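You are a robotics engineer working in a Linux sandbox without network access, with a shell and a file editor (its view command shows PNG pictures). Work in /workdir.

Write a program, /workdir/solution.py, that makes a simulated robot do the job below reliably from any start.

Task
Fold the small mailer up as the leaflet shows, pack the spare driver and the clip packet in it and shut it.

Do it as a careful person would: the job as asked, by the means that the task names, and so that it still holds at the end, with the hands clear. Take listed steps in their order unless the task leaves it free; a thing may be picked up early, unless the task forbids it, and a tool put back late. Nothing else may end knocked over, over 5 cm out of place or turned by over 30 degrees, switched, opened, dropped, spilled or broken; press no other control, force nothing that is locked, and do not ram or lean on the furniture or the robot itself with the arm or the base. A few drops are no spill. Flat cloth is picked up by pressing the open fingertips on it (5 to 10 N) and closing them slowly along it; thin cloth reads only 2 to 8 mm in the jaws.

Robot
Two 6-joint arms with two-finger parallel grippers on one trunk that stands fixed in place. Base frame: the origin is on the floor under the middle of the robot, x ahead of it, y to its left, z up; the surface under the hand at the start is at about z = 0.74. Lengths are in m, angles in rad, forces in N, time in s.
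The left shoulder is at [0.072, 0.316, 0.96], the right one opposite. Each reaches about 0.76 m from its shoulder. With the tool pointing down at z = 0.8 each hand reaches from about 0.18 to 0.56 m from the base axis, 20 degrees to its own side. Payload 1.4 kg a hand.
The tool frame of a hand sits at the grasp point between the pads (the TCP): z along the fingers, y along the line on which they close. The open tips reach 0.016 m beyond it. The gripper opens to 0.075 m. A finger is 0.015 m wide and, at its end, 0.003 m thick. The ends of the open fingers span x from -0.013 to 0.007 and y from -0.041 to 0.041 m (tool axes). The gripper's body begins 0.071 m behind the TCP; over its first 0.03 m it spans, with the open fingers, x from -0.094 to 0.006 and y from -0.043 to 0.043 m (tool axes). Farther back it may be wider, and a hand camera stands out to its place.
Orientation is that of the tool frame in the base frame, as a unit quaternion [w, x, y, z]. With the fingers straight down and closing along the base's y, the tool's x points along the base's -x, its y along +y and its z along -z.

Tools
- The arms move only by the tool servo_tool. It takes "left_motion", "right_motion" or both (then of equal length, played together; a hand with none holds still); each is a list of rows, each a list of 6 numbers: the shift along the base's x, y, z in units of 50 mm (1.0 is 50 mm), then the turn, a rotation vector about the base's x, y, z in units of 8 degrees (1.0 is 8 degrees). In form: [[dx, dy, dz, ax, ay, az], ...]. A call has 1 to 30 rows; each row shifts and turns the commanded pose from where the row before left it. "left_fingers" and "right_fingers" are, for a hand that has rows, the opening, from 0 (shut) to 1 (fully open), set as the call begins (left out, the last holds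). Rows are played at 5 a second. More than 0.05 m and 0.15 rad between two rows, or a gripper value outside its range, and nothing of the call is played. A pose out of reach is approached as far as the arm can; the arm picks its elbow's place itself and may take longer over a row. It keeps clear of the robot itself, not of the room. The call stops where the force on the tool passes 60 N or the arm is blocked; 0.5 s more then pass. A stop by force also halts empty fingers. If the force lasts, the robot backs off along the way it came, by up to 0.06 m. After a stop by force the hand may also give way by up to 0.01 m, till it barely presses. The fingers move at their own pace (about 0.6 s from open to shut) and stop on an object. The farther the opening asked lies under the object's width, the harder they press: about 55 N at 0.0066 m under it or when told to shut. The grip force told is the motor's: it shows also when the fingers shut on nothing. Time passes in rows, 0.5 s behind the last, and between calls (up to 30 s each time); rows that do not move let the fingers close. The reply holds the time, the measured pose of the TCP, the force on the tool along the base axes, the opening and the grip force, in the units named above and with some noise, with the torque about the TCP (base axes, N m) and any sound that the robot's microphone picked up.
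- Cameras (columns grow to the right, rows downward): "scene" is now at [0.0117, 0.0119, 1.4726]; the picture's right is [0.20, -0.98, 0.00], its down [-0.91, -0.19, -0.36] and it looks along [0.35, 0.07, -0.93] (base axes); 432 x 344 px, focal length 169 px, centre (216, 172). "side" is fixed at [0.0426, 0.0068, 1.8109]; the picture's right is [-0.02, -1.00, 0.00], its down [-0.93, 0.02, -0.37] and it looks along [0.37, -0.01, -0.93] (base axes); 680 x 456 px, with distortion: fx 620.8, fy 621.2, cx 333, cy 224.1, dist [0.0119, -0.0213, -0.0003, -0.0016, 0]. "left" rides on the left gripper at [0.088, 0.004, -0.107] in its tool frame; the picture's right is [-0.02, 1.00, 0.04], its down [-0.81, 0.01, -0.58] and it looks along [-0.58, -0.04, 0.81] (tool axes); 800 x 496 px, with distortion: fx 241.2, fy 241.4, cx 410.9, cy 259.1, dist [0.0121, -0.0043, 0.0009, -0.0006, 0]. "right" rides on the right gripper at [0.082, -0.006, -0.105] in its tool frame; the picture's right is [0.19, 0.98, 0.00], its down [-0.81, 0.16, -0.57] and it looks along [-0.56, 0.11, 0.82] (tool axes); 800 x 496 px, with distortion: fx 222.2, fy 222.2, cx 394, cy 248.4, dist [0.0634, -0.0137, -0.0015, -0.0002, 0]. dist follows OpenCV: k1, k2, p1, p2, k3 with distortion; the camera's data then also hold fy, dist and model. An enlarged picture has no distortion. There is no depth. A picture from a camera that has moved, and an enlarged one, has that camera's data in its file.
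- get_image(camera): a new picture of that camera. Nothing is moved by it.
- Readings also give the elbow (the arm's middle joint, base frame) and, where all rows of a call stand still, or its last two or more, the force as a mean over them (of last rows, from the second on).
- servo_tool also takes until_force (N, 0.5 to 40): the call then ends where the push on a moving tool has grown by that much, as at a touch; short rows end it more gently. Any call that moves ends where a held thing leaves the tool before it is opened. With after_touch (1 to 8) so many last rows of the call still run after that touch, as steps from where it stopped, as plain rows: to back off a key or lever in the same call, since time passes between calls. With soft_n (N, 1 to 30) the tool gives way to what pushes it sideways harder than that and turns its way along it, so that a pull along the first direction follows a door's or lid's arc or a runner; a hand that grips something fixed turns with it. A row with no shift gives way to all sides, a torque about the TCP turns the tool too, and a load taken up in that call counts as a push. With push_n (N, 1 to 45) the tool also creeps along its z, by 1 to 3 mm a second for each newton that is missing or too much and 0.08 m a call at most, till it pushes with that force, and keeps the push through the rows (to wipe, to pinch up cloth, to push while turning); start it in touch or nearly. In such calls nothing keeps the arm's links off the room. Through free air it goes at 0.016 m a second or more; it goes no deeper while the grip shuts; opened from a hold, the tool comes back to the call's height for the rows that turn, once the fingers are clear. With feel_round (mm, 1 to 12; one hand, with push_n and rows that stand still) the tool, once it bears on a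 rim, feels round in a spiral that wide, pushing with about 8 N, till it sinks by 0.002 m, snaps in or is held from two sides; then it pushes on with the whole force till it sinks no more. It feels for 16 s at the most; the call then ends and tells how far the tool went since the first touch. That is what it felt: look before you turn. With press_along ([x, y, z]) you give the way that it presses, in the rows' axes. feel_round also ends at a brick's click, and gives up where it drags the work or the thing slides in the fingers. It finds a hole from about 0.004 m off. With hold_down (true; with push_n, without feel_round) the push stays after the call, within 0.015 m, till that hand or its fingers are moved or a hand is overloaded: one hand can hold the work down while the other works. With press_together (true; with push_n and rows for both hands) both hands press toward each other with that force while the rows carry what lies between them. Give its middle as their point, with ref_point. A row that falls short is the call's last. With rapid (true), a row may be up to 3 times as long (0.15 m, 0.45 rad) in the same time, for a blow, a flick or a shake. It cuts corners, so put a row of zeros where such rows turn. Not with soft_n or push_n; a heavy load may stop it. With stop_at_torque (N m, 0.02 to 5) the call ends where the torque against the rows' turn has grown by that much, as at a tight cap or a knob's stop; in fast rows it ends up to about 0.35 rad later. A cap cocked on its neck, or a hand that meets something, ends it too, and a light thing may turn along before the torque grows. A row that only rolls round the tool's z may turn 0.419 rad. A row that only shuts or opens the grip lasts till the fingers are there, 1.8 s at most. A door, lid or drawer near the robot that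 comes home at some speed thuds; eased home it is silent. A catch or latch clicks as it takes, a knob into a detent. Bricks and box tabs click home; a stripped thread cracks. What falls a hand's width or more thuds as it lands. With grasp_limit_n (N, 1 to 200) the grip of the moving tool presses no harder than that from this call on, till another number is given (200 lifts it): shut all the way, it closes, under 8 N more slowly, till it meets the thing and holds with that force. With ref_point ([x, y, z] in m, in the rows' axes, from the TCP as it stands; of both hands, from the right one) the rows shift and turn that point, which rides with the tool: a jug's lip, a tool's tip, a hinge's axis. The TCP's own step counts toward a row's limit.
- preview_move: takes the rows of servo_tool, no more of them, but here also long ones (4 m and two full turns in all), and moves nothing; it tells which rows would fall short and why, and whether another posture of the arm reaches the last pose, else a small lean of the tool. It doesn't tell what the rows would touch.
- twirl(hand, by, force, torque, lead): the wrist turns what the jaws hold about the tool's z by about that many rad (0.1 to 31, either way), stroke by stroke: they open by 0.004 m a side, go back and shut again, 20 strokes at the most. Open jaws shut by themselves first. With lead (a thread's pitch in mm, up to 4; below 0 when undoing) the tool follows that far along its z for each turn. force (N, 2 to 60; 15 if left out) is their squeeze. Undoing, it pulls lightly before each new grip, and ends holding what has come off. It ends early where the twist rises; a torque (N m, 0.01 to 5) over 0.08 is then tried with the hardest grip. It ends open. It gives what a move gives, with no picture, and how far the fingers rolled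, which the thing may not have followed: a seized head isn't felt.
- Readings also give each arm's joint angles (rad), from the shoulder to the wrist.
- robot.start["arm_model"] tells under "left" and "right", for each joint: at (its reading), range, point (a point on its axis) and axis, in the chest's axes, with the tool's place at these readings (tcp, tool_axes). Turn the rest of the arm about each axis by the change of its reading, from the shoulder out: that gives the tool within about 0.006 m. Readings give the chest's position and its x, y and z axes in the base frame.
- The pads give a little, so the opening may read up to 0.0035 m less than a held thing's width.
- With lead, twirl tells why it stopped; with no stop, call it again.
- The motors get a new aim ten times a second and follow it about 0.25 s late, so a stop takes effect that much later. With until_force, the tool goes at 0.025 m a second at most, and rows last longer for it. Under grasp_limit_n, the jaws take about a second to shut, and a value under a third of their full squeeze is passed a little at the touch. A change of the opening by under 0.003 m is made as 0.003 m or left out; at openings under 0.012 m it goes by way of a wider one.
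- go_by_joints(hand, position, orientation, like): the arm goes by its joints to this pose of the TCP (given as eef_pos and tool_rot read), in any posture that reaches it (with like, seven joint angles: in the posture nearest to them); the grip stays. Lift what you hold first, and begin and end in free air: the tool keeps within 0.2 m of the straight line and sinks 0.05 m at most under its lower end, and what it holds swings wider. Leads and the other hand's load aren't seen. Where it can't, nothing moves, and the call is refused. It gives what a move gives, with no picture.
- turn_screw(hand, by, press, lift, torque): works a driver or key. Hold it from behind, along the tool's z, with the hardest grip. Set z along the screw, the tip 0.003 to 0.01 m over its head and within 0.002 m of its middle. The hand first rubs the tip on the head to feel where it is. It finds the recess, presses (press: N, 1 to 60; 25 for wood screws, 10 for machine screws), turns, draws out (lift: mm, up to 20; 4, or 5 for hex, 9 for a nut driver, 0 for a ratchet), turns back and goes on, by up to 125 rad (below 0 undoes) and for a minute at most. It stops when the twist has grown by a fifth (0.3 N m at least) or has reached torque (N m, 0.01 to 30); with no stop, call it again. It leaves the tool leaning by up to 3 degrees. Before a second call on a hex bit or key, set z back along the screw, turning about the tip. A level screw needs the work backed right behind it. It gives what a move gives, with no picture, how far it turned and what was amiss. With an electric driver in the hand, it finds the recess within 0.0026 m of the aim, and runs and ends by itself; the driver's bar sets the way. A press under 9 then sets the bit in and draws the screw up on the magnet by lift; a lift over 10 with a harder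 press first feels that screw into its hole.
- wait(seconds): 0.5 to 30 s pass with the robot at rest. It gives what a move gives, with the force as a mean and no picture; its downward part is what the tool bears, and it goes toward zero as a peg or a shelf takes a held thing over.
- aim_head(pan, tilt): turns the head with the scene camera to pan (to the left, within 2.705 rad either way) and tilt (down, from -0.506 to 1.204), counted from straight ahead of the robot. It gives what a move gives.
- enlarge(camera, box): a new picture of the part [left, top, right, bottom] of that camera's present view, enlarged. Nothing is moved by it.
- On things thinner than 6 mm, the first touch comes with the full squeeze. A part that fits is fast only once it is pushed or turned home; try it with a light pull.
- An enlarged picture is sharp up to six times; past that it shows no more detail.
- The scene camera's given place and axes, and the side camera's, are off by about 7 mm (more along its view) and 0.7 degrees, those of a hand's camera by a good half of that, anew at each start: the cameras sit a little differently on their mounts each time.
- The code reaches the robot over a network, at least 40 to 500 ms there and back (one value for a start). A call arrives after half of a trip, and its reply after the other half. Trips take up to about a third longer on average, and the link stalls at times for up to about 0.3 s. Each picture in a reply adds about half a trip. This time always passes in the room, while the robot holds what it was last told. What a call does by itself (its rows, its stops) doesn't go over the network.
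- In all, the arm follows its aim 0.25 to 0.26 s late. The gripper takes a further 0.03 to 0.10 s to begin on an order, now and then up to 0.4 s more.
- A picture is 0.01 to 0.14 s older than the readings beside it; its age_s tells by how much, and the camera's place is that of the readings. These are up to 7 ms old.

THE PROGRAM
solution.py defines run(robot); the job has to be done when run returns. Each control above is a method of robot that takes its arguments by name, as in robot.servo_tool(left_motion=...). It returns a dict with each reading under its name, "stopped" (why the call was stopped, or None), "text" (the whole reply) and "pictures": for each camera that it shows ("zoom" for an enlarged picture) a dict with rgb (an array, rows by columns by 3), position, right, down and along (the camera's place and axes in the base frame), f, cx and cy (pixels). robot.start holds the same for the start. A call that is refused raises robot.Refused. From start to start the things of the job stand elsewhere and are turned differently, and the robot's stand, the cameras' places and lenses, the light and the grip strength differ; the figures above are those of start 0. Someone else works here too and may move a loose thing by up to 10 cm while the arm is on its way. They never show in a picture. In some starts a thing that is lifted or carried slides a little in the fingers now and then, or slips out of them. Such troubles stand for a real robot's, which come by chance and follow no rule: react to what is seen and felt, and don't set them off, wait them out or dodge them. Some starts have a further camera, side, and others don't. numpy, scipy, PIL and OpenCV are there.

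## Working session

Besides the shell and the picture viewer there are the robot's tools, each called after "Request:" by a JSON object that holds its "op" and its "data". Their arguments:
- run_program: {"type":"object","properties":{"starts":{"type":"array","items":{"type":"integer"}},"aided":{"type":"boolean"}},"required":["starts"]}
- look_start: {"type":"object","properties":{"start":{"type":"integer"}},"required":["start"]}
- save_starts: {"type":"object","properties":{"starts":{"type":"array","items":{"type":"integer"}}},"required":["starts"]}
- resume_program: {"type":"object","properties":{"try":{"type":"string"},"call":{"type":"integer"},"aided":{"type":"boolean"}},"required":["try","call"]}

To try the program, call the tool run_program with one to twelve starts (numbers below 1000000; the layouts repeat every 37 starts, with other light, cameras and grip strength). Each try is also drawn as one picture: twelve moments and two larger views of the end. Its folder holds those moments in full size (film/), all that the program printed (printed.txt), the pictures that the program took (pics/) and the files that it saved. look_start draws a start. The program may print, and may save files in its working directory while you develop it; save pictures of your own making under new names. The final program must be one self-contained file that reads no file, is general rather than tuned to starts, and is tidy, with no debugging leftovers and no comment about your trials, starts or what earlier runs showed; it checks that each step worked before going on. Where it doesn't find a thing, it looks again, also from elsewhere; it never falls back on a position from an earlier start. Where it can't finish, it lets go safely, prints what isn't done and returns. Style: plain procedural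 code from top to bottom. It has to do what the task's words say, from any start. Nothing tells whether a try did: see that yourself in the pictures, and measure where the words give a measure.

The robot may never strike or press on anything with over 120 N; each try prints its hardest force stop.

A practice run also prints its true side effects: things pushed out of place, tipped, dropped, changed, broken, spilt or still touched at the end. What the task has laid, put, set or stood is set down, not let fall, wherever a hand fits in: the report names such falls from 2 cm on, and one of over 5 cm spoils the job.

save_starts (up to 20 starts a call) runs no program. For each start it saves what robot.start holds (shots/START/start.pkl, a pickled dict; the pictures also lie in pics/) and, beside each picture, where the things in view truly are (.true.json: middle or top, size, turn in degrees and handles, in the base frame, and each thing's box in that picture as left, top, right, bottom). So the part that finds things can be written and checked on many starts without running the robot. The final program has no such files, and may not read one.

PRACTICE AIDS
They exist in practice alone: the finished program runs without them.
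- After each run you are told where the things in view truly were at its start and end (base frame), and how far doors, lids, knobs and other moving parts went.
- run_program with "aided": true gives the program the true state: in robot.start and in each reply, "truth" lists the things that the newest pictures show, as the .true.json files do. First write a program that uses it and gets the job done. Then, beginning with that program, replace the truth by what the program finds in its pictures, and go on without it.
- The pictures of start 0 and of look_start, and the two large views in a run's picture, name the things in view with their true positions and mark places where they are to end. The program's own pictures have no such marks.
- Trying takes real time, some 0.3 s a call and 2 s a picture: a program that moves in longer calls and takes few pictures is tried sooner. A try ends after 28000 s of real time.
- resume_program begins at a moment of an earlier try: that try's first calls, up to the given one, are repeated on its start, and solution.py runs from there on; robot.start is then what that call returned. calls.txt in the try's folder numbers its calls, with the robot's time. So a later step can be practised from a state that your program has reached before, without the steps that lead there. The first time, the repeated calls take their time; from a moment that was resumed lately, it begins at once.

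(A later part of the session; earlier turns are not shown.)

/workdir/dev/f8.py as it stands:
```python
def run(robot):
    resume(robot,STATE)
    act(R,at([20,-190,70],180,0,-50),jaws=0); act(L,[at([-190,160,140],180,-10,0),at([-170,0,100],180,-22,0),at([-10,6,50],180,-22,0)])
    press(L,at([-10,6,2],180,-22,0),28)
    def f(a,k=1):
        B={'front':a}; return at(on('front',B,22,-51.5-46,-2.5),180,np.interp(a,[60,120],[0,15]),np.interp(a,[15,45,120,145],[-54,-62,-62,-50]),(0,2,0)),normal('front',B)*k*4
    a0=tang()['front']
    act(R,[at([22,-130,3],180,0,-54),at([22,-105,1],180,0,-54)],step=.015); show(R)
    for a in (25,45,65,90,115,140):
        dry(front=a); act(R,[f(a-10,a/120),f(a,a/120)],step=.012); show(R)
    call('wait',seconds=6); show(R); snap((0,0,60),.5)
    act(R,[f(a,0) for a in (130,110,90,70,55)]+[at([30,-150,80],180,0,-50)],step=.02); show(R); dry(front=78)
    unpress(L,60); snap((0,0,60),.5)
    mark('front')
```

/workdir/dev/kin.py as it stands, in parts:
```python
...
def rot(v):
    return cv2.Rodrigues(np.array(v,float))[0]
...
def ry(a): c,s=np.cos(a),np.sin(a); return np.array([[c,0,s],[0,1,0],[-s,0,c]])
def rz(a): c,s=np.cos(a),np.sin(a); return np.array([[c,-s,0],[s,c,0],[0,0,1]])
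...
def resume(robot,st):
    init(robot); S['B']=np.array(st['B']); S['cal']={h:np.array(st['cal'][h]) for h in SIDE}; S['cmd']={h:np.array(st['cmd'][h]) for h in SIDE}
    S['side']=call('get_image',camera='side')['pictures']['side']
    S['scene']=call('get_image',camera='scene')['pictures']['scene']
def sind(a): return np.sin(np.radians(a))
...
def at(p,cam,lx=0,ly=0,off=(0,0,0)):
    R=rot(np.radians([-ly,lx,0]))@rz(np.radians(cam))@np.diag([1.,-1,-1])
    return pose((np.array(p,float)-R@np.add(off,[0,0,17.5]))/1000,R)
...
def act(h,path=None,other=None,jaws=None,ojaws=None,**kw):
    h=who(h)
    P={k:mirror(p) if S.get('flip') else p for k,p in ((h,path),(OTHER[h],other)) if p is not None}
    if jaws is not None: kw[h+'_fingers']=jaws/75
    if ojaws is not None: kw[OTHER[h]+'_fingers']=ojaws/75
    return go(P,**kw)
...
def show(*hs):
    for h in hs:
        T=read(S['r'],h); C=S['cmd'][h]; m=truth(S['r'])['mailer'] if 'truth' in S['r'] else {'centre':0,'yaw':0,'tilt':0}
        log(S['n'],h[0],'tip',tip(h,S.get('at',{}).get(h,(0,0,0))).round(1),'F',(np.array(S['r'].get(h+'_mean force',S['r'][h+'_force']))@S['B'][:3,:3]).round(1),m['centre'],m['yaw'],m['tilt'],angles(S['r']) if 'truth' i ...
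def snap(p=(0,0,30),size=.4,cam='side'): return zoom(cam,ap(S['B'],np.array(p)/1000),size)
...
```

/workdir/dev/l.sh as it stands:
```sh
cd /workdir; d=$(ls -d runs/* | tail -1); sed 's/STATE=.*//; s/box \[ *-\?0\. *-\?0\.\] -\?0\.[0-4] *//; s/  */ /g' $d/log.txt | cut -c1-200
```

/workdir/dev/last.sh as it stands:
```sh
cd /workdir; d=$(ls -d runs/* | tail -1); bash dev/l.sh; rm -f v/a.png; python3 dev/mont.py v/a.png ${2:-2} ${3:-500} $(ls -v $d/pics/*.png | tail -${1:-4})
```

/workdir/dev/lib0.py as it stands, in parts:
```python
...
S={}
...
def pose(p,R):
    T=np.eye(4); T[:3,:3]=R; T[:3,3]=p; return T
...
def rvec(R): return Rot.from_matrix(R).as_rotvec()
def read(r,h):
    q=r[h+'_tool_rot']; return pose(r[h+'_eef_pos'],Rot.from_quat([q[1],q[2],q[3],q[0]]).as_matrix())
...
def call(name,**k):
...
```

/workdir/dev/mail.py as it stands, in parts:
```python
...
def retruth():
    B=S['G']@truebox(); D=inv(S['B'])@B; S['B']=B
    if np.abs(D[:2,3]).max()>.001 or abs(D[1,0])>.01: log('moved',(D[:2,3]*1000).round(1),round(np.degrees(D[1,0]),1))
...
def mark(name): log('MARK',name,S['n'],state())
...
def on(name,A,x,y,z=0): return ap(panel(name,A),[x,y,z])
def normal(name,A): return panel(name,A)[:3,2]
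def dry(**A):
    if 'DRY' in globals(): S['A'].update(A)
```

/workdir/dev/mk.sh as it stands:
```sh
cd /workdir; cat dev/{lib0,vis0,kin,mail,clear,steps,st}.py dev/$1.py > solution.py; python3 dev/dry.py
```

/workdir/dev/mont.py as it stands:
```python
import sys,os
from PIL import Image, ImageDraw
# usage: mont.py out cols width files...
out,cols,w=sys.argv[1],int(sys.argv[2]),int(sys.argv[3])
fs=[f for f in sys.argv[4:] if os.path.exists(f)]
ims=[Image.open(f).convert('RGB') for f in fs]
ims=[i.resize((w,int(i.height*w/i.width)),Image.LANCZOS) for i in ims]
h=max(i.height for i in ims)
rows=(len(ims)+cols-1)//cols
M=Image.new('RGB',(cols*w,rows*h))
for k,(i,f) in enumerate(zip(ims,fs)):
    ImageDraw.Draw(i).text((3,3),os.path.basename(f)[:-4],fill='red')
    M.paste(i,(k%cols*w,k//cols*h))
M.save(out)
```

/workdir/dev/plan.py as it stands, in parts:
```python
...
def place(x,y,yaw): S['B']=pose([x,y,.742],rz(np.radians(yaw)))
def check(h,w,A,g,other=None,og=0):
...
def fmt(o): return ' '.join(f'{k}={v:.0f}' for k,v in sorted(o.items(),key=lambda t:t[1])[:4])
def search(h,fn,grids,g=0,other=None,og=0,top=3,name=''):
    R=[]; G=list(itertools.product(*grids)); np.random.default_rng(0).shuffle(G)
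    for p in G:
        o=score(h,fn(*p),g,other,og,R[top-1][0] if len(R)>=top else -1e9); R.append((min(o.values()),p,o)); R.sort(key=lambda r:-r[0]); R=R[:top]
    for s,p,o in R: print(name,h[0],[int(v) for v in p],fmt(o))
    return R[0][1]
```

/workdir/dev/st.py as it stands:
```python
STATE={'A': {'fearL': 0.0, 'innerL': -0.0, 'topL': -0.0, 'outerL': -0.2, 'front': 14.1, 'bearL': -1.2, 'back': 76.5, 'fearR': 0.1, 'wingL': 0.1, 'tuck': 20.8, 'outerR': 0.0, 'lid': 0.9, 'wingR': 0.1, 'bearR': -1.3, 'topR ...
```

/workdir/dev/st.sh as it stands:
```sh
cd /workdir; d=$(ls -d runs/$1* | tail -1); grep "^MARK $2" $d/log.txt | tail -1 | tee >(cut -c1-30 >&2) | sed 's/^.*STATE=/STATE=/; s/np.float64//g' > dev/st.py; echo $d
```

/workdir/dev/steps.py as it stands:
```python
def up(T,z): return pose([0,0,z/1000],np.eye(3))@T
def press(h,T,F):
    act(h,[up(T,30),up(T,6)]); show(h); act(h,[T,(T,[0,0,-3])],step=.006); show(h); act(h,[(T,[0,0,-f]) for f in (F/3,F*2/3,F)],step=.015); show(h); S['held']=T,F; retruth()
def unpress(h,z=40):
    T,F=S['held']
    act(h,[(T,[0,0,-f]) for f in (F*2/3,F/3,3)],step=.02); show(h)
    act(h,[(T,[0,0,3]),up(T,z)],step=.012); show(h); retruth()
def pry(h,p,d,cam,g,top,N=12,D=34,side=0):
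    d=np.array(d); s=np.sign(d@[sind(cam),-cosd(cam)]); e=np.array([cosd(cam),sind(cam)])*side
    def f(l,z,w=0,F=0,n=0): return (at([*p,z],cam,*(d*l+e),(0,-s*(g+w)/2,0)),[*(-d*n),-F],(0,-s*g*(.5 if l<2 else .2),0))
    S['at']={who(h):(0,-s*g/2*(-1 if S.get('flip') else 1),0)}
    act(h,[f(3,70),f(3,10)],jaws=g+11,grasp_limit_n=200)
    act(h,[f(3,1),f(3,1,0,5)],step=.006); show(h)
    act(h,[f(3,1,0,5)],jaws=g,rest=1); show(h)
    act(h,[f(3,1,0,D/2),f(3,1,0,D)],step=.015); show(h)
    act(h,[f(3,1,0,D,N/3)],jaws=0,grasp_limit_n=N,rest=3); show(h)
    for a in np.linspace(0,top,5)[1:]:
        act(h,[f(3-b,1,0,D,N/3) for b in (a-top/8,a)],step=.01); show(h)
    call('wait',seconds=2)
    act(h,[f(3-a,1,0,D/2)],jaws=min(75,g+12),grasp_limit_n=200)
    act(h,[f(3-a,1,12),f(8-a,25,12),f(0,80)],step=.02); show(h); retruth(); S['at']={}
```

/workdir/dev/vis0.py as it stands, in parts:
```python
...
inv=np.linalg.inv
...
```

View /workdir/v/a.png

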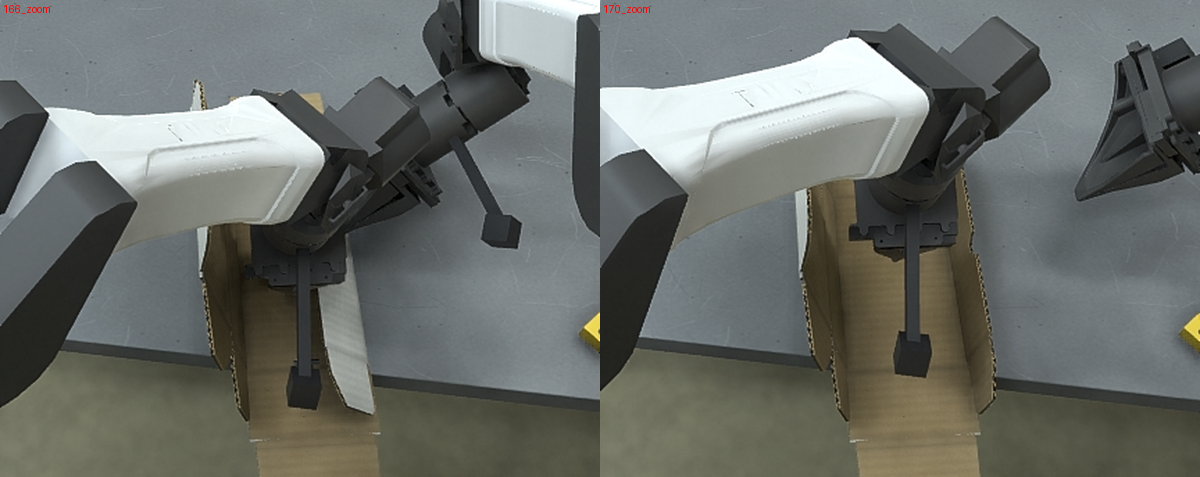

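```bash
cd /workdir; cd dev; cat > p1.py <<'E'
from plan import *
A={'back':77,'tuck':20,'front':85}
for xc in (.42,.46):
 for h in ('left','right'):
  Rr=[]
  for x,c,lx,ly in itertools.product((-70,-45,-22,22,45,70),(0,180),(-35,-20,-10,0,10,20,35),(-10,0)):
    T=at([x,-51.5-38*sind(-ly),38],c,lx,ly); o={}
    for t in (0,1,.5):
        place(xc,-.07*(1-t),-90*t)
        for k,v in check(h,T,A,10).items():
            if k!='f:front': o[k+str(t)]=v
        if min(o.values())<0: break
    Rr.append((min(o.values()),(x,c,lx,ly),o))
  Rr.sort(key=lambda r:-r[0])
  for s,p,o in Rr[:4]: print(xc,h,p,fmt(o))
E
python3 p1.py
```

```text
0.42 left (-45, 180, -20, 0) b:front0=56 b:front1=56 b:front0.5=56 J0=60
0.42 left (-70, 180, -20, 0) plate0=49 b:front0=57 b:front1=57 b:front0.5=57
0.42 left (-45, 180, -35, -10) J0=49 b:front0=49 b:front0.5=49 b:front1=49
0.42 left (-45, 180, -35, 0) b:front0=48 b:front1=48 b:front0.5=48 plate0=49
0.42 right (22, 180, 20, -10) J0=-2
0.42 right (-70, 180, 35, 0) J0=-4
0.42 right (45, 180, 10, 0) J1=-6 J0=8 b:front0=51 plate0=193
0.42 right (70, 180, 0, 0) J1=-6 J0=35 b:front0=57 plate0=215
0.46 left (-70, 180, -35, 0) b:fearL0=52 b:fearL1=52 b:fearL0.5=52 plate0=64
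0.46 left (-70, 180, -20, 0) J0=51 b:front0=57 b:front1=57 b:front0.5=57
0.46 left (-45, 180, -35, 0) b:front0=48 b:front1=48 b:front0.5=48 J0=79
0.46 left (-22, 180, -35, 0) b:front0=48 b:front1=48 b:front0.5=48 J0=68
0.46 right (70, 180, 0, -10) J1=-5 J0=6 b:front0=58 plate0=188
0.46 right (45, 180, 0, 0) J1=-7 J0=24 b:front0=57 plate0=200
0.46 right (70, 180, -10, 0) J1=-9 J0=53 b:front0=59 plate0=220
0.46 right (45, 180, 10, -10) J0=-9
```

```bash
cd /workdir/dev; cat > p1.py <<'E'
from plan import *
def ear(n,a,c,lx,ly,w=80):
    s=-1 if n=='fear' else 1; A={'back':77,'tuck':20,'front':79}; A['front' if s<0 else 'back']=w; A[n+'L']=a
    T=at(on(n+'L',A,-84.8-37,s*(51.5+28),-9),c,lx,ly)
    return (T,normal(n+'L',A)*1.5),A
for xc in (.42,):
  place(xc,0,-90)
  for n in ('fear','bear'):
    for aa in ((0,30),(60,90),(110,130),(0,45,90,130)):
      search('left',lambda c,lx,ly:[ear(n,a,c,lx,ly) for a in aa],[(150,180,210,240,270,300),(-15,-30,-45,-55,-65),(-30,-15,0,15)],0,name=f'{n}{aa}',top=2)
  search('right',lambda x,c,lx,ly:[((at([x,0,1.5],c,lx,ly),[0,0,-20]),{'back':b,'tuck':20,'front':b}) for b in (77,95)],[(0,30),(-90,-60,-30,0,30),(15,30,45),(-20,-10,0)],0,other=ear('fear',130,180,-55,0)[0],name='hold',top=4)
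E
python3 p1.py
```

```text
fear(0, 30) l [150, -15, -30] f:fearL=27 J=43 b:front=56 b:fearL=60
fear(0, 30) l [150, -30, -30] f:fearL=26 J=27 plate=62 b:fearL=65
fear(60, 90) l [300, -45, -15] f:fearL=46 b:wingL=47 b:table=50 J=79
fear(60, 90) l [300, -45, -30] f:fearL=44 b:table=50 J=55 plate=82
fear(110, 130) l [270, -55, -15] b:wingL=34 f:fearL=35 J=66 plate=101
fear(110, 130) l [210, -45, -15] f:fearL=32 b:front=44 b:table=46 J=79
fear(0, 45, 90, 130) l [270, -65, -15] f:fearL=21 b:table=24 J=43 plate=72
fear(0, 45, 90, 130) l [270, -55, -15] f:fearL=19 b:wingL=34 b:table=42 J=62
bear(0, 30) l [300, -45, 15] f:bearL=14 J=18 b:table=20 plate=188
bear(0, 30) l [240, -45, 15] f:bearL=14 J=14 b:wingL=16 plate=191
bear(60, 90) l [240, -45, -30] b:wingL=30 b:table=32 f:bearL=34 J=75
bear(60, 90) l [270, -55, -30] f:bearL=30 b:wingL=38 b:table=41 J=68
bear(110, 130) l [150, -45, -15] b:fearL=34 f:bearL=39 J=51 plate=160
bear(110, 130) l [150, -55, -15] b:fearL=29 f:bearL=50 J=54 plate=158
bear(0, 45, 90, 130) l [300, -45, -30] f:bearL=6 b:wingL=19 b:table=48 J=77
bear(0, 45, 90, 130) l [300, -55, -30] f:bearL=5 b:table=26 b:wingL=26 J=64
hold r [0, 0, 30, -10] b:front=9 arm=38 f:table=39 J=112
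hold r [30, 0, 30, -10] b:front=9 f:table=39 arm=68 J=104
hold r [30, 0, 15, -10] b:lid=9 b:front=21 arm=36 f:table=49
hold r [0, 0, 15, -10] arm=7 b:lid=9 b:front=21 f:table=49
```

```bash
cd /workdir; bash dev/st.sh 038 front; cat > dev/f9.py <<'E'
def turn(goal):
    T=at([-50,-56,36],180,-20,-5); B=S['B']
    act(R,at([-100,-330,150],180,0,-10))
    act(L,[at([-50,-56,85],180,-20,-5)],jaws=40); act(L,T); act(L,T,jaws=0,grasp_limit_n=15,rest=4); show(L)
    a=rvec(goal[:3,:3]@B[:3,:3].T)
    act(L,[inv(B)@pose(B[:3,3]*(1-t)+t*goal[:3,3],rot(a*t)@B[:3,:3])@T for t in np.linspace(0,1,17)[1:]],rest=1)
    S['B']=goal; show(L)
    act(L,T,jaws=40,grasp_limit_n=200,rest=1); act(L,up(T,60)); show(L)
    if 'DRY' in globals(): STATE['B']=goal
    retruth()
def ears():
    act(L,at([-170,-90,110],240,-40,-15),jaws=0)
    act(R,[at([200,-40,130],0,25,-5),at([30,0,100],0,25,-5)],jaws=0)
    press(R,at([25,0,2],0,25,-5),15)
    for n,s,w in (('fear',-1,'front'),('bear',1,'back')):
        def f(a,k=1,r=37):
            A={w:S['A'][w]+np.interp(a,[0,20,60,90],[0,8,6,2]),n+'L':a}
            return at(on(n+'L',A,-84.8-r,s*(51.5+24),-5),270,np.interp(a,[0,60],[-47,-55]),-15 if s<0 else np.interp(a,[0,60],[10,-30])),normal(n+'L',A)*1.5*k
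        act(L,[f(-15,0,75),f(-15,0)]); show(L); W=S['A'][w]
        for a in (30,60,90,115,135):
            dry(**{n+'L':a}); act(L,[f(a-12),f(a)],step=.012); show(L); S['A'][w]=W
        call('wait',seconds=5); snap((0,0,40),.5); show(L); S['A'][w]=W
        act(L,[f(a,0) for a in (110,85,60)]+[at([-160,0,35],270,-50,-15)],step=.02); dry(**{n+'L':72}); show(L)
def run(robot):
    resume(robot,STATE)
    turn(S['G']@pose([.42,0,S['tz']],rz(-np.pi/2))); mark('turn')
    ears(); snap((0,0,40),.5); mark('earsL')
E
bash dev/mk.sh f9
```

```text
runs/038_start14
REACH 137 left 0 -0.09 [-0.99  1.32  0.24  1.49 -0.35 -1.  ]
REACH 138 left 0 -0.09 [-0.99  1.41  0.24  1.39 -0.35 -1.01]
REACH 139 left 0 -0.09 [-0.99  1.41  0.24  1.39 -0.35 -1.01]
HIT 139 left {'f:front': (-1, 0)}
HIT 140 left {'f:front': (-1, 0), 'b:wingL': (-25, 10), 'b:lid': (-25, 9), 'f:wingL': (-1, 14), 'f:back': (-1, 11), 'f:lid': (-1, 15), 'b:tuck': (-26, 12)}
REACH 143 left 0 -0.47 [-1.38  1.18  0.51  1.65 -0.73 -2.52]
HIT 143 left {'f:tuck': (-1, 0), 'b:tuck': (-5, 0)}
REACH 144 right 0 -0.94 [ 0.32  1.32  0.24  1.99 -0.17 -2.99]
REACH 146 right 0 -0.79 [ 0.48  1.11  0.91  1.5  -0.23 -2.84]
REACH 147 right 0 -0.79 [ 0.48  1.15  0.94  1.42 -0.23 -2.84]
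REACH 148 right 0 -0.79 [ 0.48  1.18  0.96  1.39 -0.21 -2.84]
ARMS 148 0 24 cmd 2 11
HIT 149 left {'f:fearL': (-1, 1)}
HIT 159 left {'f:bearL': (-1, 1)}
calls 167MARK front 134 STATE={'A': {'f
```

```bash
cd /workdir; python3 - <<'E'
s=open('dev/f9.py').read()
s=s.replace("    if 'DRY' in globals(): STATE['B']=goal\n","").replace("    S['B']=goal; show(L)","    STATE['B']=S['B']=goal; show(L)")
s=s.replace("at([-50,-56,36],180,-20,-5)","at([-68,-55,36],180,-25,0)").replace("at([-50,-56,85],180,-20,-5)","up(T,50)")
open('dev/f9.py','w').write(s)
E
bash dev/mk.sh f9
```

```text
HIT 139 left {'f:front': (-1, 0)}
HIT 140 left {'b:wingL': (-25, 8), 'f:wingL': (-1, 12), 'f:bearL': (-1, 9), 'f:back': (-1, 9), 'b:lid': (-24, 9), 'f:lid': (-1, 12), 'b:tuck': (-25, 12)}
HIT 148 left {'f:fearL': (-1, 1)}
HIT 158 left {'f:bearL': (-1, 1)}
calls 166
```

Request:
{"op": "resume_program", "data": {"try": "038_start14", "call": 134, "aided": true}}

```text
start 14: the program ran to its end; ended at 297 s after 32 calls; force stops 0; side effects: spares is still touched; picture: runs/039_start14/film.png
truly, at the start (base frame, m): small mailer middle [0.47, -0.174, 0.742], turned 15.0 degrees; spare driver middle [0.607, 0.267, 0.75], turned -141.0 degrees; small mailer inside top [0.469, -0.17, 0.743], turned 15.0 degrees; clip packet middle [0.373, -0.358, 0.748], turned -50.0 degrees; small mailer left outer wall middle [0.357, -0.204, 0.742], turned to -0.0 degrees (shut 90.0, open 0.0); small mailer left wall top middle [0.325, -0.212, 0.742], turned to -0.0 degrees (shut 90.0, open 0.0); small mailer left front ear middle [0.387, -0.278, 0.742], turned to -0.0 degrees (shut 90.0, open 0.0); small mailer left inner wall middle [0.295, -0.22, 0.742], turned to -0.0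 degrees (shut 90.0, open 0.0); small mailer left back ear middle [0.346, -0.125, 0.742], turned to 0.0 degrees (shut 90.0, open 0.0); small mailer front wall middle [0.491, -0.252, 0.742], turned to 0.0 degrees (shut 90.0, open 0.0); small mailer back wall middle [0.45, -0.096, 0.742], turned to -0.0 degrees (shut 90.0, open 0.0); small mailer left lid wing middle [0.335, -0.044, 0.742], turned to 0.0 degrees (shut 90.0, open 0.0); small mailer lid middle [0.43, -0.02, 0.742], turned to -0.0 degrees (shut 90.0, open 0.0); small mailer right front ear middle [0.594, -0.223, 0.742], turned to -0.0 degrees (shut 90.0, open 0.0); small mailer right outer wall middle [0.584, -0.144, 0.742], turned to -0.0 degrees (shut 90.0, open 0.0); small mailer right back ear middle [0.554, -0.07, 0.742], turned to 0.0 degrees (shut 90.0, open 0.0)
truly, at the end (base frame, m): small mailer middle [0.422, -0.001, 0.742], turned -90.0 degrees; spare driver middle [0.607, 0.267, 0.75], turned -141.0 degrees; small mailer inside top [0.426, -0.001, 0.743], turned -90.0 degrees; clip packet middle [0.373, -0.358, 0.748], turned -50.0 degrees; small mailer left inner wall middle [0.421, 0.18, 0.742], turned to -0.0 degrees (shut 90.0, open 0.0); small mailer left wall top middle [0.422, 0.148, 0.742], turned to -0.0 degrees (shut 90.0, open 0.0); small mailer front wall middle [0.361, -0.002, 0.769], turned to 70.2 degrees (shut 90.0, open 0.0); small mailer left outer wall middle [0.422, 0.116, 0.742], turned to 0.0 degrees (shut 90.0, open 0.0); small mailer back wall middle [0.486, -0.001, 0.768], turned to 65.2 degrees (shut 90.0, open 0.0); small mailer right outer wall middle [0.423, -0.119, 0.742], turned to 0.3 degrees (shut 90.0, open 0.0); small mailer left front ear middle [0.382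, 0.088, 0.775], turned to 77.3 degrees (shut 90.0, open 0.0); small mailer right front ear middle [0.362, -0.109, 0.768], turned to -1.1 degrees (shut 90.0, open 0.0); small mailer left back ear middle [0.466, 0.091, 0.776], turned to 72.2 degrees (shut 90.0, open 0.0); small mailer right back ear middle [0.487, -0.108, 0.767], turned to -1.3 degrees (shut 90.0, open 0.0); small mailer right wall top middle [0.423, -0.151, 0.742], turned to 0.0 degrees (shut 90.0, open 0.0); small mailer lid middle [0.519, -0.001, 0.84], turned to 0.4 degrees (shut 90.0, open 0.0)
truly, parts that move: small mailer left outer wall turns from 90 (shut) to 0 (open) degrees: -0 at the start, -0.1 to -0 on the way, 0 at the end; small mailer left wall top turns from 90 (shut) to 0 (open) degrees: -0 at the start, -0 to -0 on the way, -0 at the end; small mailer left front ear turns from 90 (shut) to 0 (open) degrees: -0 at the start, -1.1 to 132.8 on the way, 77.3 at the end; small mailer left inner wall turns from 90 (shut) to 0 (open) degrees: -0 at the start, -0 to -0 on the way, -0 at the end; small mailer left back ear turns from 90 (shut) to 0 (open) degrees: 0 at the start, -1.2 to 124.6 on the way, 72.2 at the end; small mailer front wall turns from 90 (shut) to 0 (open) degrees: 0 at the start, 0 to 134.8 on the way, 70.2 at the end; small mailer back wall turns from 90 (shut) to 0 (open) degrees: -0 at the start, -0 to 76.5 on the way, 65.2 at the end; small mailer left lid wing turns from 90 (shut) to 0 (open) degrees: 0 at the start, 0 to 0.1 on the way, 0.1 at the end
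```

```bash
cd /workdir; bash dev/last.sh 3 3 500
```

```text
139 l [-66.5 -53.2 37.5] F[ 0.1 -0. 0. ] g2.7 box [-0. -2.] -0.1 fearL=-1.1 front=89.6 bearL=-1.2 back=74.7 fearR=-1.1 tuck=20.8 lid=0.7 bearR=-1.3
140 l [-66.7 -49.9 39. ] F[ 0.1 -0.6 0.2] g2.9 box [1. 3.] 0.4 1 front=87.3 back=72.5
142 l [-70.1 -55.1 93.3] F[-0.6 -3.1 -0.9] g39.9 box [1. 3.] 0.3 front=79.0
moved [1.4 2.6] 0.3
MARK turn 142 
145 r [23.3 1.7 14.3] F[ 2.6 -3.6 0.6] g0.0 
146 r [26.8 -2.4 4.2] F[ 1. -1.1 2.5] g0.0 
147 r [26.6 -0.4 5.8] F[-0.4 1.3 15.9] g0.0 
148 l [-123. -70. 22.6] F[-2.1 -0.4 1.6] g0.0 fearL=0.4
149 l [-120.7 -38.1 26.3] F[ 0.6 -1.8 0. ] g0.0 fearL=33.8 front=83.3
150 l [-108.8 -24.3 29.1] F[-2.4 1.1 -1.4] g0.0 fearL=56.3
151 l [-88.8 -20.2 32.9] F[-1.1 0.3 0.8] g0.0 fearL=83.4 front=81.0
152 l [-73.4 -22.1 32.7] F[-1.1 0.2 1.1] g0.0 fearL=111.7 front=76.8
153 l [-61.9 -27.8 31.1] F[-1.4 -1.8 1.1] g0.0 fearL=132.8 front=70.2
155 l [-61.8 -27.9 31.1] F[-0.9 0.3 0.4] g0.0 
156 l [-160.3 -0.2 35.7] F[ 1.4 -3.8 0.6] g0.0 fearL=77.3
157 l [-120.7 71.3 14.3] F[-0.3 8.6 -2.6] g0.0 
158 l [-117.7 40.9 24.1] F[-0.2 3.7 -1.2] g0.0 bearL=38.0 back=76.5
159 l [-107.9 25.3 29.9] F[-0.4 1.4 -0.5] g0.0 bearL=60.7
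160 l [-90.6 19.7 32.4] F[-1. -0.3 -1.3] g0.0 bearL=84.3 back=75.3
161 l [-73.5 26. 36.8] F[-1.7 0. -0.3] g0.0 bearL=106.9 back=73.2
162 l [-64.1 33.8 35. ] F[-0.7 -0.4 2.5] g0.0 bearL=124.6 back=65.2
164 l [-64. 33.8 35.2] F[-1.1 -0.5 0.8] g0.0 
165 l [-159.2 -2.5 33.2] F[ 0.7 -3.2 0. ] g0.0 bearL=72.2
MARK earsL 166 
```

View /workdir/v/a.png

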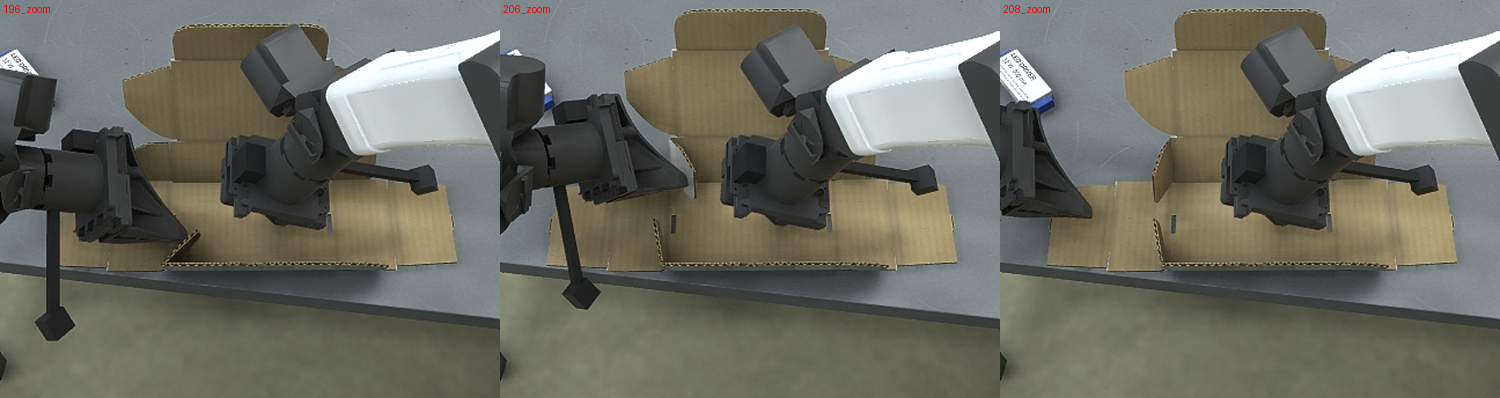

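```bash
cd /workdir
bash dev/st.sh 039 earsL; sed -i 's/jaws=g+11,grasp/jaws=min(75,g+11),grasp/' dev/steps.py
cat > dev/f10.py <<'E'
def run(robot):
    resume(robot,STATE); S['held']=at([25,0,2],0,25,-5),15
    unpress(R,70); act(R,at([110,0,90],0,25,-5))
    act(L,at([-180,-20,80],270,-10,0))
    pry(L,(-142.5,-22),(-1,0),270,66.2,40); snap((0,0,40),.5); mark('spry')
    press(R,at([25,0,2],0,35,-5),20)
    def f(x,z,l,F=0): return at([x,-22,z],270,-l,0,(0,2,0)),np.array([.5,0,.8])*F
    act(L,[f(-240,50,40),f(-230,4,54)],jaws=0); act(L,[f(-204,1,54)],step=.012); show(L)
    for x,z,l in ((-198,15,56),(-187,35,60),(-172,55,62),(-152,75,62),(-125,90,62),(-95,95,55),(-70,90,45)):
        act(L,f(x,z,l,1),step=.008); show(L)
    snap((0,0,40),.5); mark('lift')
E
bash dev/mk.sh f10
```

```text
runs/039_start14
HIT 168 right {'f:table': (-27, 0), 'b:front': (-10, 0)}
HIT 180 left {'b:bearL': (4, 1)}
HIT 182 left {'f:bearL': (-1, 0), 'b:bearL': (4, 0)}
HIT 183 left {'f:fearL': (-1, 0), 'b:bearL': (5, 0), 'f:bearL': (-1, 1)}
calls 197MARK earsL 166 STATE={'A': {'f
```

Request:
{"op": "resume_program", "data": {"try": "039_start14", "call": 166, "aided": true}}

```text
start 14: the program ran to its end; ended at 345 s after 31 calls; force stops 0; side effects: spares is still touched; spares left inner is still touched; picture: runs/040_start14/film.png
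truly, at the start (base frame, m): small mailer middle [0.47, -0.174, 0.742], turned 15.0 degrees; spare driver middle [0.607, 0.267, 0.75], turned -141.0 degrees; small mailer inside top [0.469, -0.17, 0.743], turned 15.0 degrees; clip packet middle [0.373, -0.358, 0.748], turned -50.0 degrees; small mailer left outer wall middle [0.357, -0.204, 0.742], turned to -0.0 degrees (shut 90.0, open 0.0); small mailer left wall top middle [0.325, -0.212, 0.742], turned to -0.0 degrees (shut 90.0, open 0.0); small mailer left front ear middle [0.387, -0.278, 0.742], turned to -0.0 degrees (shut 90.0, open 0.0); small mailer left inner wall middle [0.295, -0.22, 0.742], turned to -0.0 degrees (shut 90.0, open 0.0); small mailer left back ear middle [0.346, -0.125, 0.742], turned to 0.0 degrees (shut 90.0, open 0.0); small mailer front wall middle [0.491, -0.252, 0.742], turned to 0.0 degrees (shut 90.0, open 0.0); small mailer back wall middle [0.45, -0.096, 0.742], turned to -0.0 degrees (shut 90.0, open 0.0); small mailer left lid wing middle [0.335, -0.044, 0.742], turned to 0.0 degrees (shut 90.0, open 0.0); small mailer lid middle [0.43, -0.02, 0.742], turned to -0.0 degrees (shut 90.0, open 0.0); small mailer right front ear middle [0.594, -0.223, 0.742], turned to -0.0 degrees (shut 90.0, open 0.0); small mailer right outer wall middle [0.584, -0.144, 0.742], turned to -0.0 degrees (shut 90.0, open 0.0); small mailer right back ear middle [0.554, -0.07, 0.742], turned to 0.0 degrees (shut 90.0, open 0.0)
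truly, at the end (base frame, m): small mailer middle [0.412, -0.007, 0.742], turned -92.0 degrees; spare driver middle [0.607, 0.267, 0.75], turned -141.0 degrees; small mailer inside top [0.416, -0.008, 0.743], turned -92.0 degrees; clip packet middle [0.373, -0.358, 0.748], turned -50.0 degrees; small mailer left inner wall middle [0.415, 0.07, 0.829], turned to 34.3 degrees (shut 90.0, open 0.0); small mailer left wall top middle [0.416, 0.087, 0.803], turned to 9.9 degrees (shut 90.0, open 0.0); small mailer front wall middle [0.354, -0.005, 0.77], turned to 75.4 degrees (shut 90.0, open 0.0); small mailer back wall middle [0.477, -0.01, 0.768], turned to 62.4 degrees (shut 90.0, open 0.0); small mailer left front ear middle [0.379, 0.08, 0.774], turned to 87.3 degrees (shut 90.0, open 0.0); small mailer right outer wall middle [0.407, -0.125, 0.742], turned to 0.1 degrees (shut 90.0, open 0.0); small mailer left outer wall middle [0.416, 0.084, 0.771], turned to 83.4 degrees (shut 90.0, open 0.0); small mailer right front ear middle [0.349, -0.112, 0.768], turned to -1.1 degrees (shut 90.0, open 0.0); small mailer right back ear middle [0.472, -0.117, 0.766], turned to -1.2 degrees (shut 90.0, open 0.0); small mailer left back ear middle [0.46, 0.077, 0.777], turned to 85.9 degrees (shut 90.0, open 0.0); small mailer right wall top middle [0.406, -0.157, 0.742], turned to -0.0 degrees (shut 90.0, open 0.0); small mailer left lid wing middle [0.518, 0.086, 0.838], turned to -0.0 degrees (shut 90.0, open 0.0)
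truly, parts that move: small mailer left outer wall turns from 90 (shut) to 0 (open) degrees: -0 at the start, -0.1 to 83.4 on the way, 83.4 at the end; small mailer left wall top turns from 90 (shut) to 0 (open) degrees: -0 at the start, -0 to 10.3 on the way, 9.9 at the end; small mailer left front ear turns from 90 (shut) to 0 (open) degrees: -0 at the start, -1.1 to 132.8 on the way, 87.3 at the end; small mailer left inner wall turns from 90 (shut) to 0 (open) degrees: -0 at the start, -0 to 40.5 on the way, 34.3 at the end; small mailer left back ear turns from 90 (shut) to 0 (open) degrees: 0 at the start, -1.2 to 124.6 on the way, 85.9 at the end; small mailer front wall turns from 90 (shut) to 0 (open) degrees: 0 at the start, 0 to 89.6 on the way, 75.4 at the end; small mailer back wall turns from 90 (shut) to 0 (open) degrees: -0 at the start, -0 to 76.5 on the way, 62.4 at the end; small mailer left lid wing turns from 90 (shut) to 0 (open) degrees: 0 at the start, 0 to 0.1 on the way, -0 at the end
```

```bash
cd /workdir; bash dev/last.sh 2 2 600
```

```text
168 r [26.5 -2.2 4.4] F[ 0.2 -0.4 2.4] g0.0 fearL=77.3 front=70.2 bearL=72.2 back=65.2 fearR=-1.1 tuck=20.8 bearR=-1.3
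169 r [24.5 -1.1 71.9] F[-0.1 1. -0.7] g0.0 
173 l [-144.6 -21.4 1.5] F[ 1.3 -0.8 4.3] g74.5 
174 l [-144.6 -21.3 1.2] F[0.1 0.7 4.9] g66.8 
175 l [-144.7 -23.6 -0.7] F[-0.3 -1.2 33.8] g66.8 
176 l [-144.3 -23.5 -0.7] F[-4. -0.4 33.6] g66.8 
177 l [-142.6 -21.9 0. ] F[-6.4 -0.5 34.1] g63.8 innerL=5.1 topL=4.4
178 l [-141.7 -22.8 0.4] F[-4.9 1.2 32.4] g63.2 innerL=11.5 topL=9.4
179 l [-142.2 -23.1 1. ] F[-4.4 -1. 33.9] g62.4 fearL=83.3 innerL=22.7 bearL=84.7
180 l [-143.9 -20.7 2.5] F[-8.9 1.1 35. ] g57.8 fearL=92.2 innerL=40.5 topL=0.8 bearL=95.7
183 l [-143.9 -22. 80.5] F[1. 2.1 0.4] g75.0 box [ 6. -10.] -2.6 fearL=77.3 innerL=17.9 topL=0.2 bearL=72.3 lid=-0.4
moved [ 5.8 -10.2] -2.6
MARK spry 184 
185 r [24.1 1.2 14.7] F[-1.3 3.4 -0.9] g0.0 front=78.3 back=62.4
186 r [26.3 -0.8 5.3] F[0.3 0. 3.2] g0.0 
187 r [26.7 -0.7 5.8] F[ 0.3 0.9 20.5] g0.0 
189 l [-205.8 -23.9 1.8] F[-2.6 1.3 0. ] g0.0 
190 l [-198. -22.8 19.3] F[ 0.5 -3.5 0.9] g0.0 innerL=19.5 topL=1.4 outerL=2.6
191 l [-188. -23.1 36.9] F[-1.9 1.2 -0.8] g0.0 innerL=27.0 topL=5.5 outerL=6.7
192 l [-174.7 -22.9 56.2] F[-3. 2.1 -2.1] g0.0 innerL=31.8 topL=8.5 outerL=15.8
193 l [-154.2 -23.6 76.9] F[-1.9 0.8 -0.2] g0.0 innerL=34.9 topL=10.3 outerL=30.1
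194 l [-127.4 -22.5 92.1] F[-2.7 1.8 -1. ] g0.0 outerL=48.0
195 l [-95.4 -22.6 101.4] F[-0.6 0.2 -0.3] g0.0 fearL=81.9 outerL=67.0 front=76.1 bearL=76.9
196 l [-67.6 -23.7 98. ] F[-0.8 -0.5 0.1] g0.0 fearL=87.3 outerL=83.4 front=75.4 bearL=85.9
MARK lift 197 
```

```bash
cd /workdir; bash dev/st.sh 040 lift
cat > dev/f11.py <<'E'
def run(robot):
    resume(robot,STATE); S['held']=at([25,0,2],0,35,-5),20
    act(L,[at([x,-22,z],270,-l,0) for x,z,l in ((-125,90,55),(-185,65,65))]); show(L)
    def f(x,z,l,g=44,F=(0,0,0)):
        T=at([0,0,0],270,0,-20,(0,g/2,0)); return pose([x/1000,-.008,z/1000],ry(-np.radians(l)))@T,np.array(F),(0,-g/2,0)
    S['at']={L:(0,22,0)}
    act(L,f(-185,35,68),jaws=44); show(L)
    for w in (f(-150,40,68),f(-120,48,68,F=(1,0,0)),f(-91,46,68,F=(1,0,0)),f(-91,46,55,F=(2,0,-1)),f(-91,46,42,F=(1.5,0,-2)),f(-91,44,25,F=(.5,0,-3)),f(-91,32,18,F=(0,0,-3)),f(-91,18,12,F=(0,0,-3))):
        act(L,w,step=.008); show(L)
    snap((-60,0,40),.35); mark('over')
    for g,l in ((34,6),(24,0),(16,0)):
        S['at']={L:(0,g/2,0)}; act(L,f(-91,16,l,g,F=(0,0,-1)),jaws=g,rest=1); show(L)
    act(L,f(-90,16,0,10),jaws=0,grasp_limit_n=25,rest=4); show(L); snap((-60,0,40),.35)
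    act(L,f(-90,16,0,10),jaws=35,grasp_limit_n=200,rest=2); show(L)
    act(L,f(-90,90,0,10)); show(L)
    act(L,f(-160,100,20,10)); show(L)
    snap((-60,0,40),.35); mark('sideL')
E
bash dev/mk.sh f11
```

```text
runs/040_start14
HIT 204 left {'f:innerL': (-1, 0)}
HIT 205 left {'f:innerL': (-1, 0)}
HIT 206 left {'f:innerL': (-1, 0)}
HIT 207 left {'f:innerL': (-1, 0), 'f:outerL': (-1, 0)}
HIT 208 left {'f:outerL': (-1, 0), 'f:innerL': (-1, 0), 'b:innerL': (-6, 0)}
HIT 210 left {'f:topL': (-1, 0), 'b:innerL': (-12, 0), 'f:outerL': (-1, 0), 'f:innerL': (-1, 0)}
HIT 211 left {'f:innerL': (-1, 0), 'b:innerL': (-14, 0), 'f:outerL': (-1, 0)}
HIT 212 left {'f:innerL': (-1, 0), 'b:innerL': (-16, 0), 'f:outerL': (-1, 0)}
HIT 213 left {'f:innerL': (-1, 0), 'b:innerL': (-16, 0), 'f:outerL': (-1, 0)}
HIT 215 left {'f:innerL': (-1, 0), 'b:innerL': (-16, 0)}
HIT 216 left {'f:innerL': (-1, 0), 'b:innerL': (2, 0)}
calls 218MARK lift 197 STATE={'A': {'fe
```

Request:
{"op": "resume_program", "data": {"try": "040_start14", "call": 197, "aided": true}}

```text
start 14: the program ran to its end; ended at 368 s after 21 calls; force stops 0; side effects: spares is still touched; picture: runs/041_start14/film.png
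truly, at the start (base frame, m): small mailer middle [0.47, -0.174, 0.742], turned 15.0 degrees; spare driver middle [0.607, 0.267, 0.75], turned -141.0 degrees; small mailer inside top [0.469, -0.17, 0.743], turned 15.0 degrees; clip packet middle [0.373, -0.358, 0.748], turned -50.0 degrees; small mailer left outer wall middle [0.357, -0.204, 0.742], turned to -0.0 degrees (shut 90.0, open 0.0); small mailer left wall top middle [0.325, -0.212, 0.742], turned to -0.0 degrees (shut 90.0, open 0.0); small mailer left front ear middle [0.387, -0.278, 0.742], turned to -0.0 degrees (shut 90.0, open 0.0); small mailer left inner wall middle [0.295, -0.22, 0.742], turned to -0.0 degrees (shut 90.0, open 0.0); small mailer left back ear middle [0.346, -0.125, 0.742], turned to 0.0 degrees (shut 90.0, open 0.0); small mailer front wall middle [0.491, -0.252, 0.742], turned to 0.0 degrees (shut 90.0, open 0.0); small mailer back wall middle [0.45, -0.096, 0.742], turned to -0.0 degrees (shut 90.0, open 0.0); small mailer left lid wing middle [0.335, -0.044, 0.742], turned to 0.0 degrees (shut 90.0, open 0.0); small mailer lid middle [0.43, -0.02, 0.742], turned to -0.0 degrees (shut 90.0, open 0.0); small mailer right front ear middle [0.594, -0.223, 0.742], turned to -0.0 degrees (shut 90.0, open 0.0); small mailer right outer wall middle [0.584, -0.144, 0.742], turned to -0.0 degrees (shut 90.0, open 0.0); small mailer right back ear middle [0.554, -0.07, 0.742], turned to 0.0 degrees (shut 90.0, open 0.0)
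truly, at the end (base frame, m): small mailer middle [0.412, -0.007, 0.742], turned -92.0 degrees; spare driver middle [0.607, 0.267, 0.75], turned -141.0 degrees; small mailer inside top [0.416, -0.008, 0.743], turned -92.0 degrees; clip packet middle [0.373, -0.358, 0.748], turned -50.0 degrees; small mailer front wall middle [0.353, -0.005, 0.769], turned to 74.1 degrees (shut 90.0, open 0.0); small mailer back wall middle [0.477, -0.01, 0.768], turned to 62.8 degrees (shut 90.0, open 0.0); small mailer left inner wall middle [0.417, 0.097, 0.812], turned to 69.5 degrees (shut 90.0, open 0.0); small mailer left wall top middle [0.417, 0.118, 0.791], turned to 18.6 degrees (shut 90.0, open 0.0); small mailer right outer wall middle [0.407, -0.125, 0.742], turned to 0.1 degrees (shut 90.0, open 0.0); small mailer right front ear middle [0.348, -0.112, 0.768], turned to -1.1 degrees (shut 90.0, open 0.0); small mailer right back ear middle [0.472, -0.117, 0.766], turned to -1.2 degrees (shut 90.0, open 0.0); small mailer left outer wall middle [0.417, 0.099, 0.765], turned to 51.9 degrees (shut 90.0, open 0.0); small mailer right wall top middle [0.406, -0.157, 0.742], turned to -0.0 degrees (shut 90.0, open 0.0); small mailer left front ear middle [0.378, 0.084, 0.774], turned to 77.3 degrees (shut 90.0, open 0.0); small mailer left back ear middle [0.461, 0.082, 0.776], turned to 72.2 degrees (shut 90.0, open 0.0); small mailer left lid wing middle [0.518, 0.086, 0.838], turned to -0.0 degrees (shut 90.0, open 0.0)
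truly, parts that move: small mailer left outer wall turns from 90 (shut) to 0 (open) degrees: -0 at the start, -0.1 to 94.5 on the way, 51.9 at the end; small mailer left wall top turns from 90 (shut) to 0 (open) degrees: -0 at the start, -0 to 39 on the way, 18.6 at the end; small mailer left front ear turns from 90 (shut) to 0 (open) degrees: -0 at the start, -0 to 105.4 on the way, 77.3 at the end; small mailer left inner wall turns from 90 (shut) to 0 (open) degrees: -0 at the start, -0 to 123.7 on the way, 69.5 at the end; small mailer left back ear turns from 90 (shut) to 0 (open) degrees: 0 at the start, 0 to 99.5 on the way, 72.2 at the end; small mailer front wall turns from 90 (shut) to 0 (open) degrees: 0 at the start, 0 to 78.3 on the way, 74.1 at the end; small mailer back wall turns from 90 (shut) to 0 (open) degrees: -0 at the start, -0 to 65.2 on the way, 62.8 at the end; small mailer left lid wing turns from 90 (shut) to 0 (open) degrees: 0 at the start, 0 to 0.1 on the way, -0 at the end
```

```bash
cd /workdir; bash dev/last.sh 3 3 500
```

```text
199 l [-186.5 -22.8 66.4] F[ 1.4 -2.5 0.3] g0.0 fearL=77.3 innerL=19.6 topL=1.4 outerL=39.6 front=75.4 bearL=72.2 back=62.4 fearR=-1.1 tuck=20.8 bearR=-1.2
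200 l [-185.2 -9.1 35. ] F[-0.4 0.2 -1.3] g44.1 
201 l [-152.6 -7.7 40.1] F[-1.9 0.3 -0.5] g44.1 outerL=53.8
202 l [-120.9 -8.9 48. ] F[-1.6 0.5 -1.6] g44.1 fearL=83.3 innerL=21.8 topL=3.2 outerL=73.1 front=73.5 bearL=80.3
203 l [-91.5 -6.8 49.9] F[-2.1 -0.5 1.2] g44.1 fearL=89.5 innerL=23.6 topL=4.5 outerL=90.0 bearL=89.5
204 l [-91.1 -7.2 49.4] F[ 0. -2.7 1.3] g44.3 fearL=93.4 innerL=33.5 topL=10.4 outerL=91.3 bearL=92.1
205 l [-89.7 -7.5 49.1] F[-0.9 -0.1 1.4] g44.3 fearL=103.4 innerL=43.3 topL=14.9 outerL=94.0 bearL=98.1
206 l [-92.3 -7.5 47.1] F[-1.1 -1.9 3.3] g44.3 innerL=58.8 topL=27.2
207 l [-96.5 -7.8 34.6] F[-2.3 -2.3 3.5] g44.1 fearL=105.4 innerL=86.7 topL=35.4 bearL=99.5
208 l [-94.9 -9.2 18.4] F[-2.1 -1.9 2.9] g44.3 fearL=90.0 innerL=106.9 topL=34.4 outerL=89.7 bearL=89.4
MARK over 209 
210 l [-89.2 -8.9 19.7] F[-2.1 -3.9 0.5] g34.2 fearL=89.2 innerL=115.0 topL=31.2
ARMS 211 0 10 cmd 0 10
211 l [-88.3 -8.6 21.3] F[ 0.8 -0.9 1. ] g25.4 innerL=122.3 topL=33.0 outerL=90.1
ARMS 212 0 12 cmd 0 13
212 l [-86.7 -7.5 22. ] F[1.5 0.7 1.7] g20.6 innerL=123.7 topL=37.1
213 l [-88.1 -7.3 21.5] F[ 0.5 -0.8 1.2] g20.2 innerL=122.6 topL=38.9
215 l [-85.3 -5.7 23. ] F[ 1.1 -0.5 1.3] g35.3 innerL=118.9 topL=30.2
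216 l [-93.2 -10.9 88.7] F[ 0.1 -1.3 -1. ] g35.1 fearL=77.4 innerL=69.8 topL=18.6 outerL=51.9 bearL=72.3
217 l [-166.4 -8.1 98.9] F[0.2 2. 0.3] g35.1 
MARK sideL 218 
```

View /workdir/v/a.png

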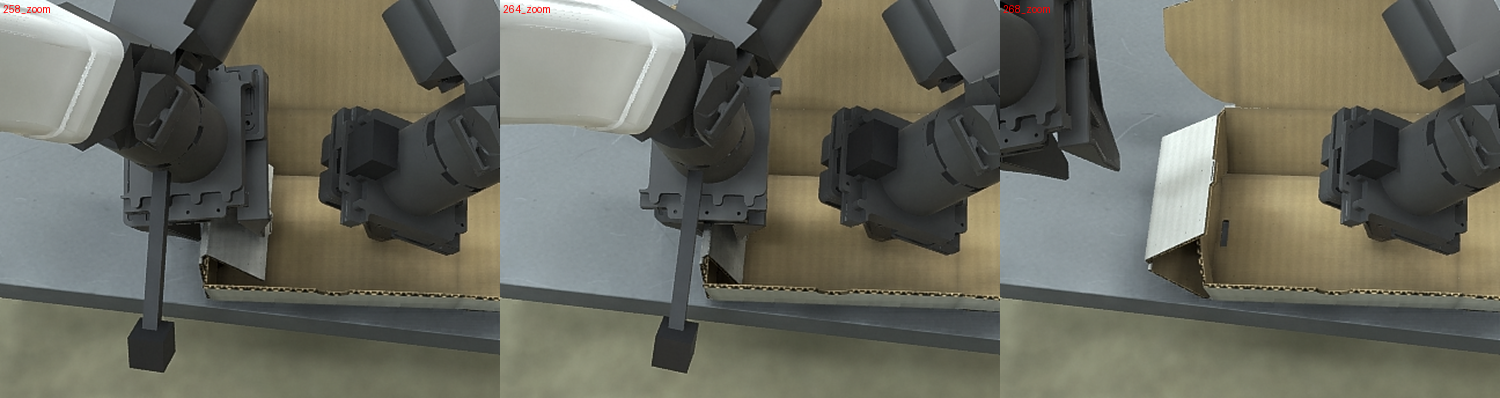

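```bash
cd /workdir
cat > dev/f11.py <<'E'
def run(robot):
    resume(robot,STATE); S['held']=at([25,0,2],0,35,-5),20
    act(L,[at([x,-22,z],270,-l,0) for x,z,l in ((-125,90,55),(-185,65,65))])
    def f(x,z,l,g=44,F=(0,0,0)):
        T=at([0,0,0],270,0,-20,(0,g/2,0)); return pose([x/1000,-.008,z/1000],ry(-np.radians(l)))@T,np.array(F),(0,-g/2,0)
    S['at']={L:(0,22,0)}
    act(L,f(-185,35,68),jaws=44)
    act(L,[f(-150,40,68),f(-120,48,68,F=(1,0,0)),f(-91,46,68,F=(1,0,0)),f(-91,46,55,F=(2,0,-1)),f(-91,46,42,F=(1.5,0,-2)),f(-91,46,27,F=(.5,0,-3))],step=.008); show(L); mark('flat')
    for g,z,l,F in ((34,50,22,4),(24,53,20,7),(18,54,18,10)):
        S['at']={L:(0,g/2,0)}; act(L,f(-90,z,l,g,F=(0,0,-F)),jaws=g,rest=1); show(L)
    for z,l,F in ((50,15,11),(46,12,11),(42,10,10),(34,8,8),(24,4,6)):
        act(L,f(-90,z,l,18,F=(0,0,-F)),step=.004,rest=4); show(L)
    snap((-60,0,40),.35); mark('over')
    S['at']={L:(0,5,0)}
    act(L,f(-90,20,0,10),jaws=0,grasp_limit_n=25,rest=4); show(L); snap((-60,0,40),.35)
    act(L,f(-90,20,0,10),jaws=25,grasp_limit_n=200,rest=2); show(L)
    act(L,f(-90,90,0,10)); show(L)
    act(L,f(-160,100,20,10)); show(L)
    snap((-60,0,40),.35); mark('sideL')
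E
bash dev/mk.sh f11 | grep -v HIT
```

```text
calls 216
```

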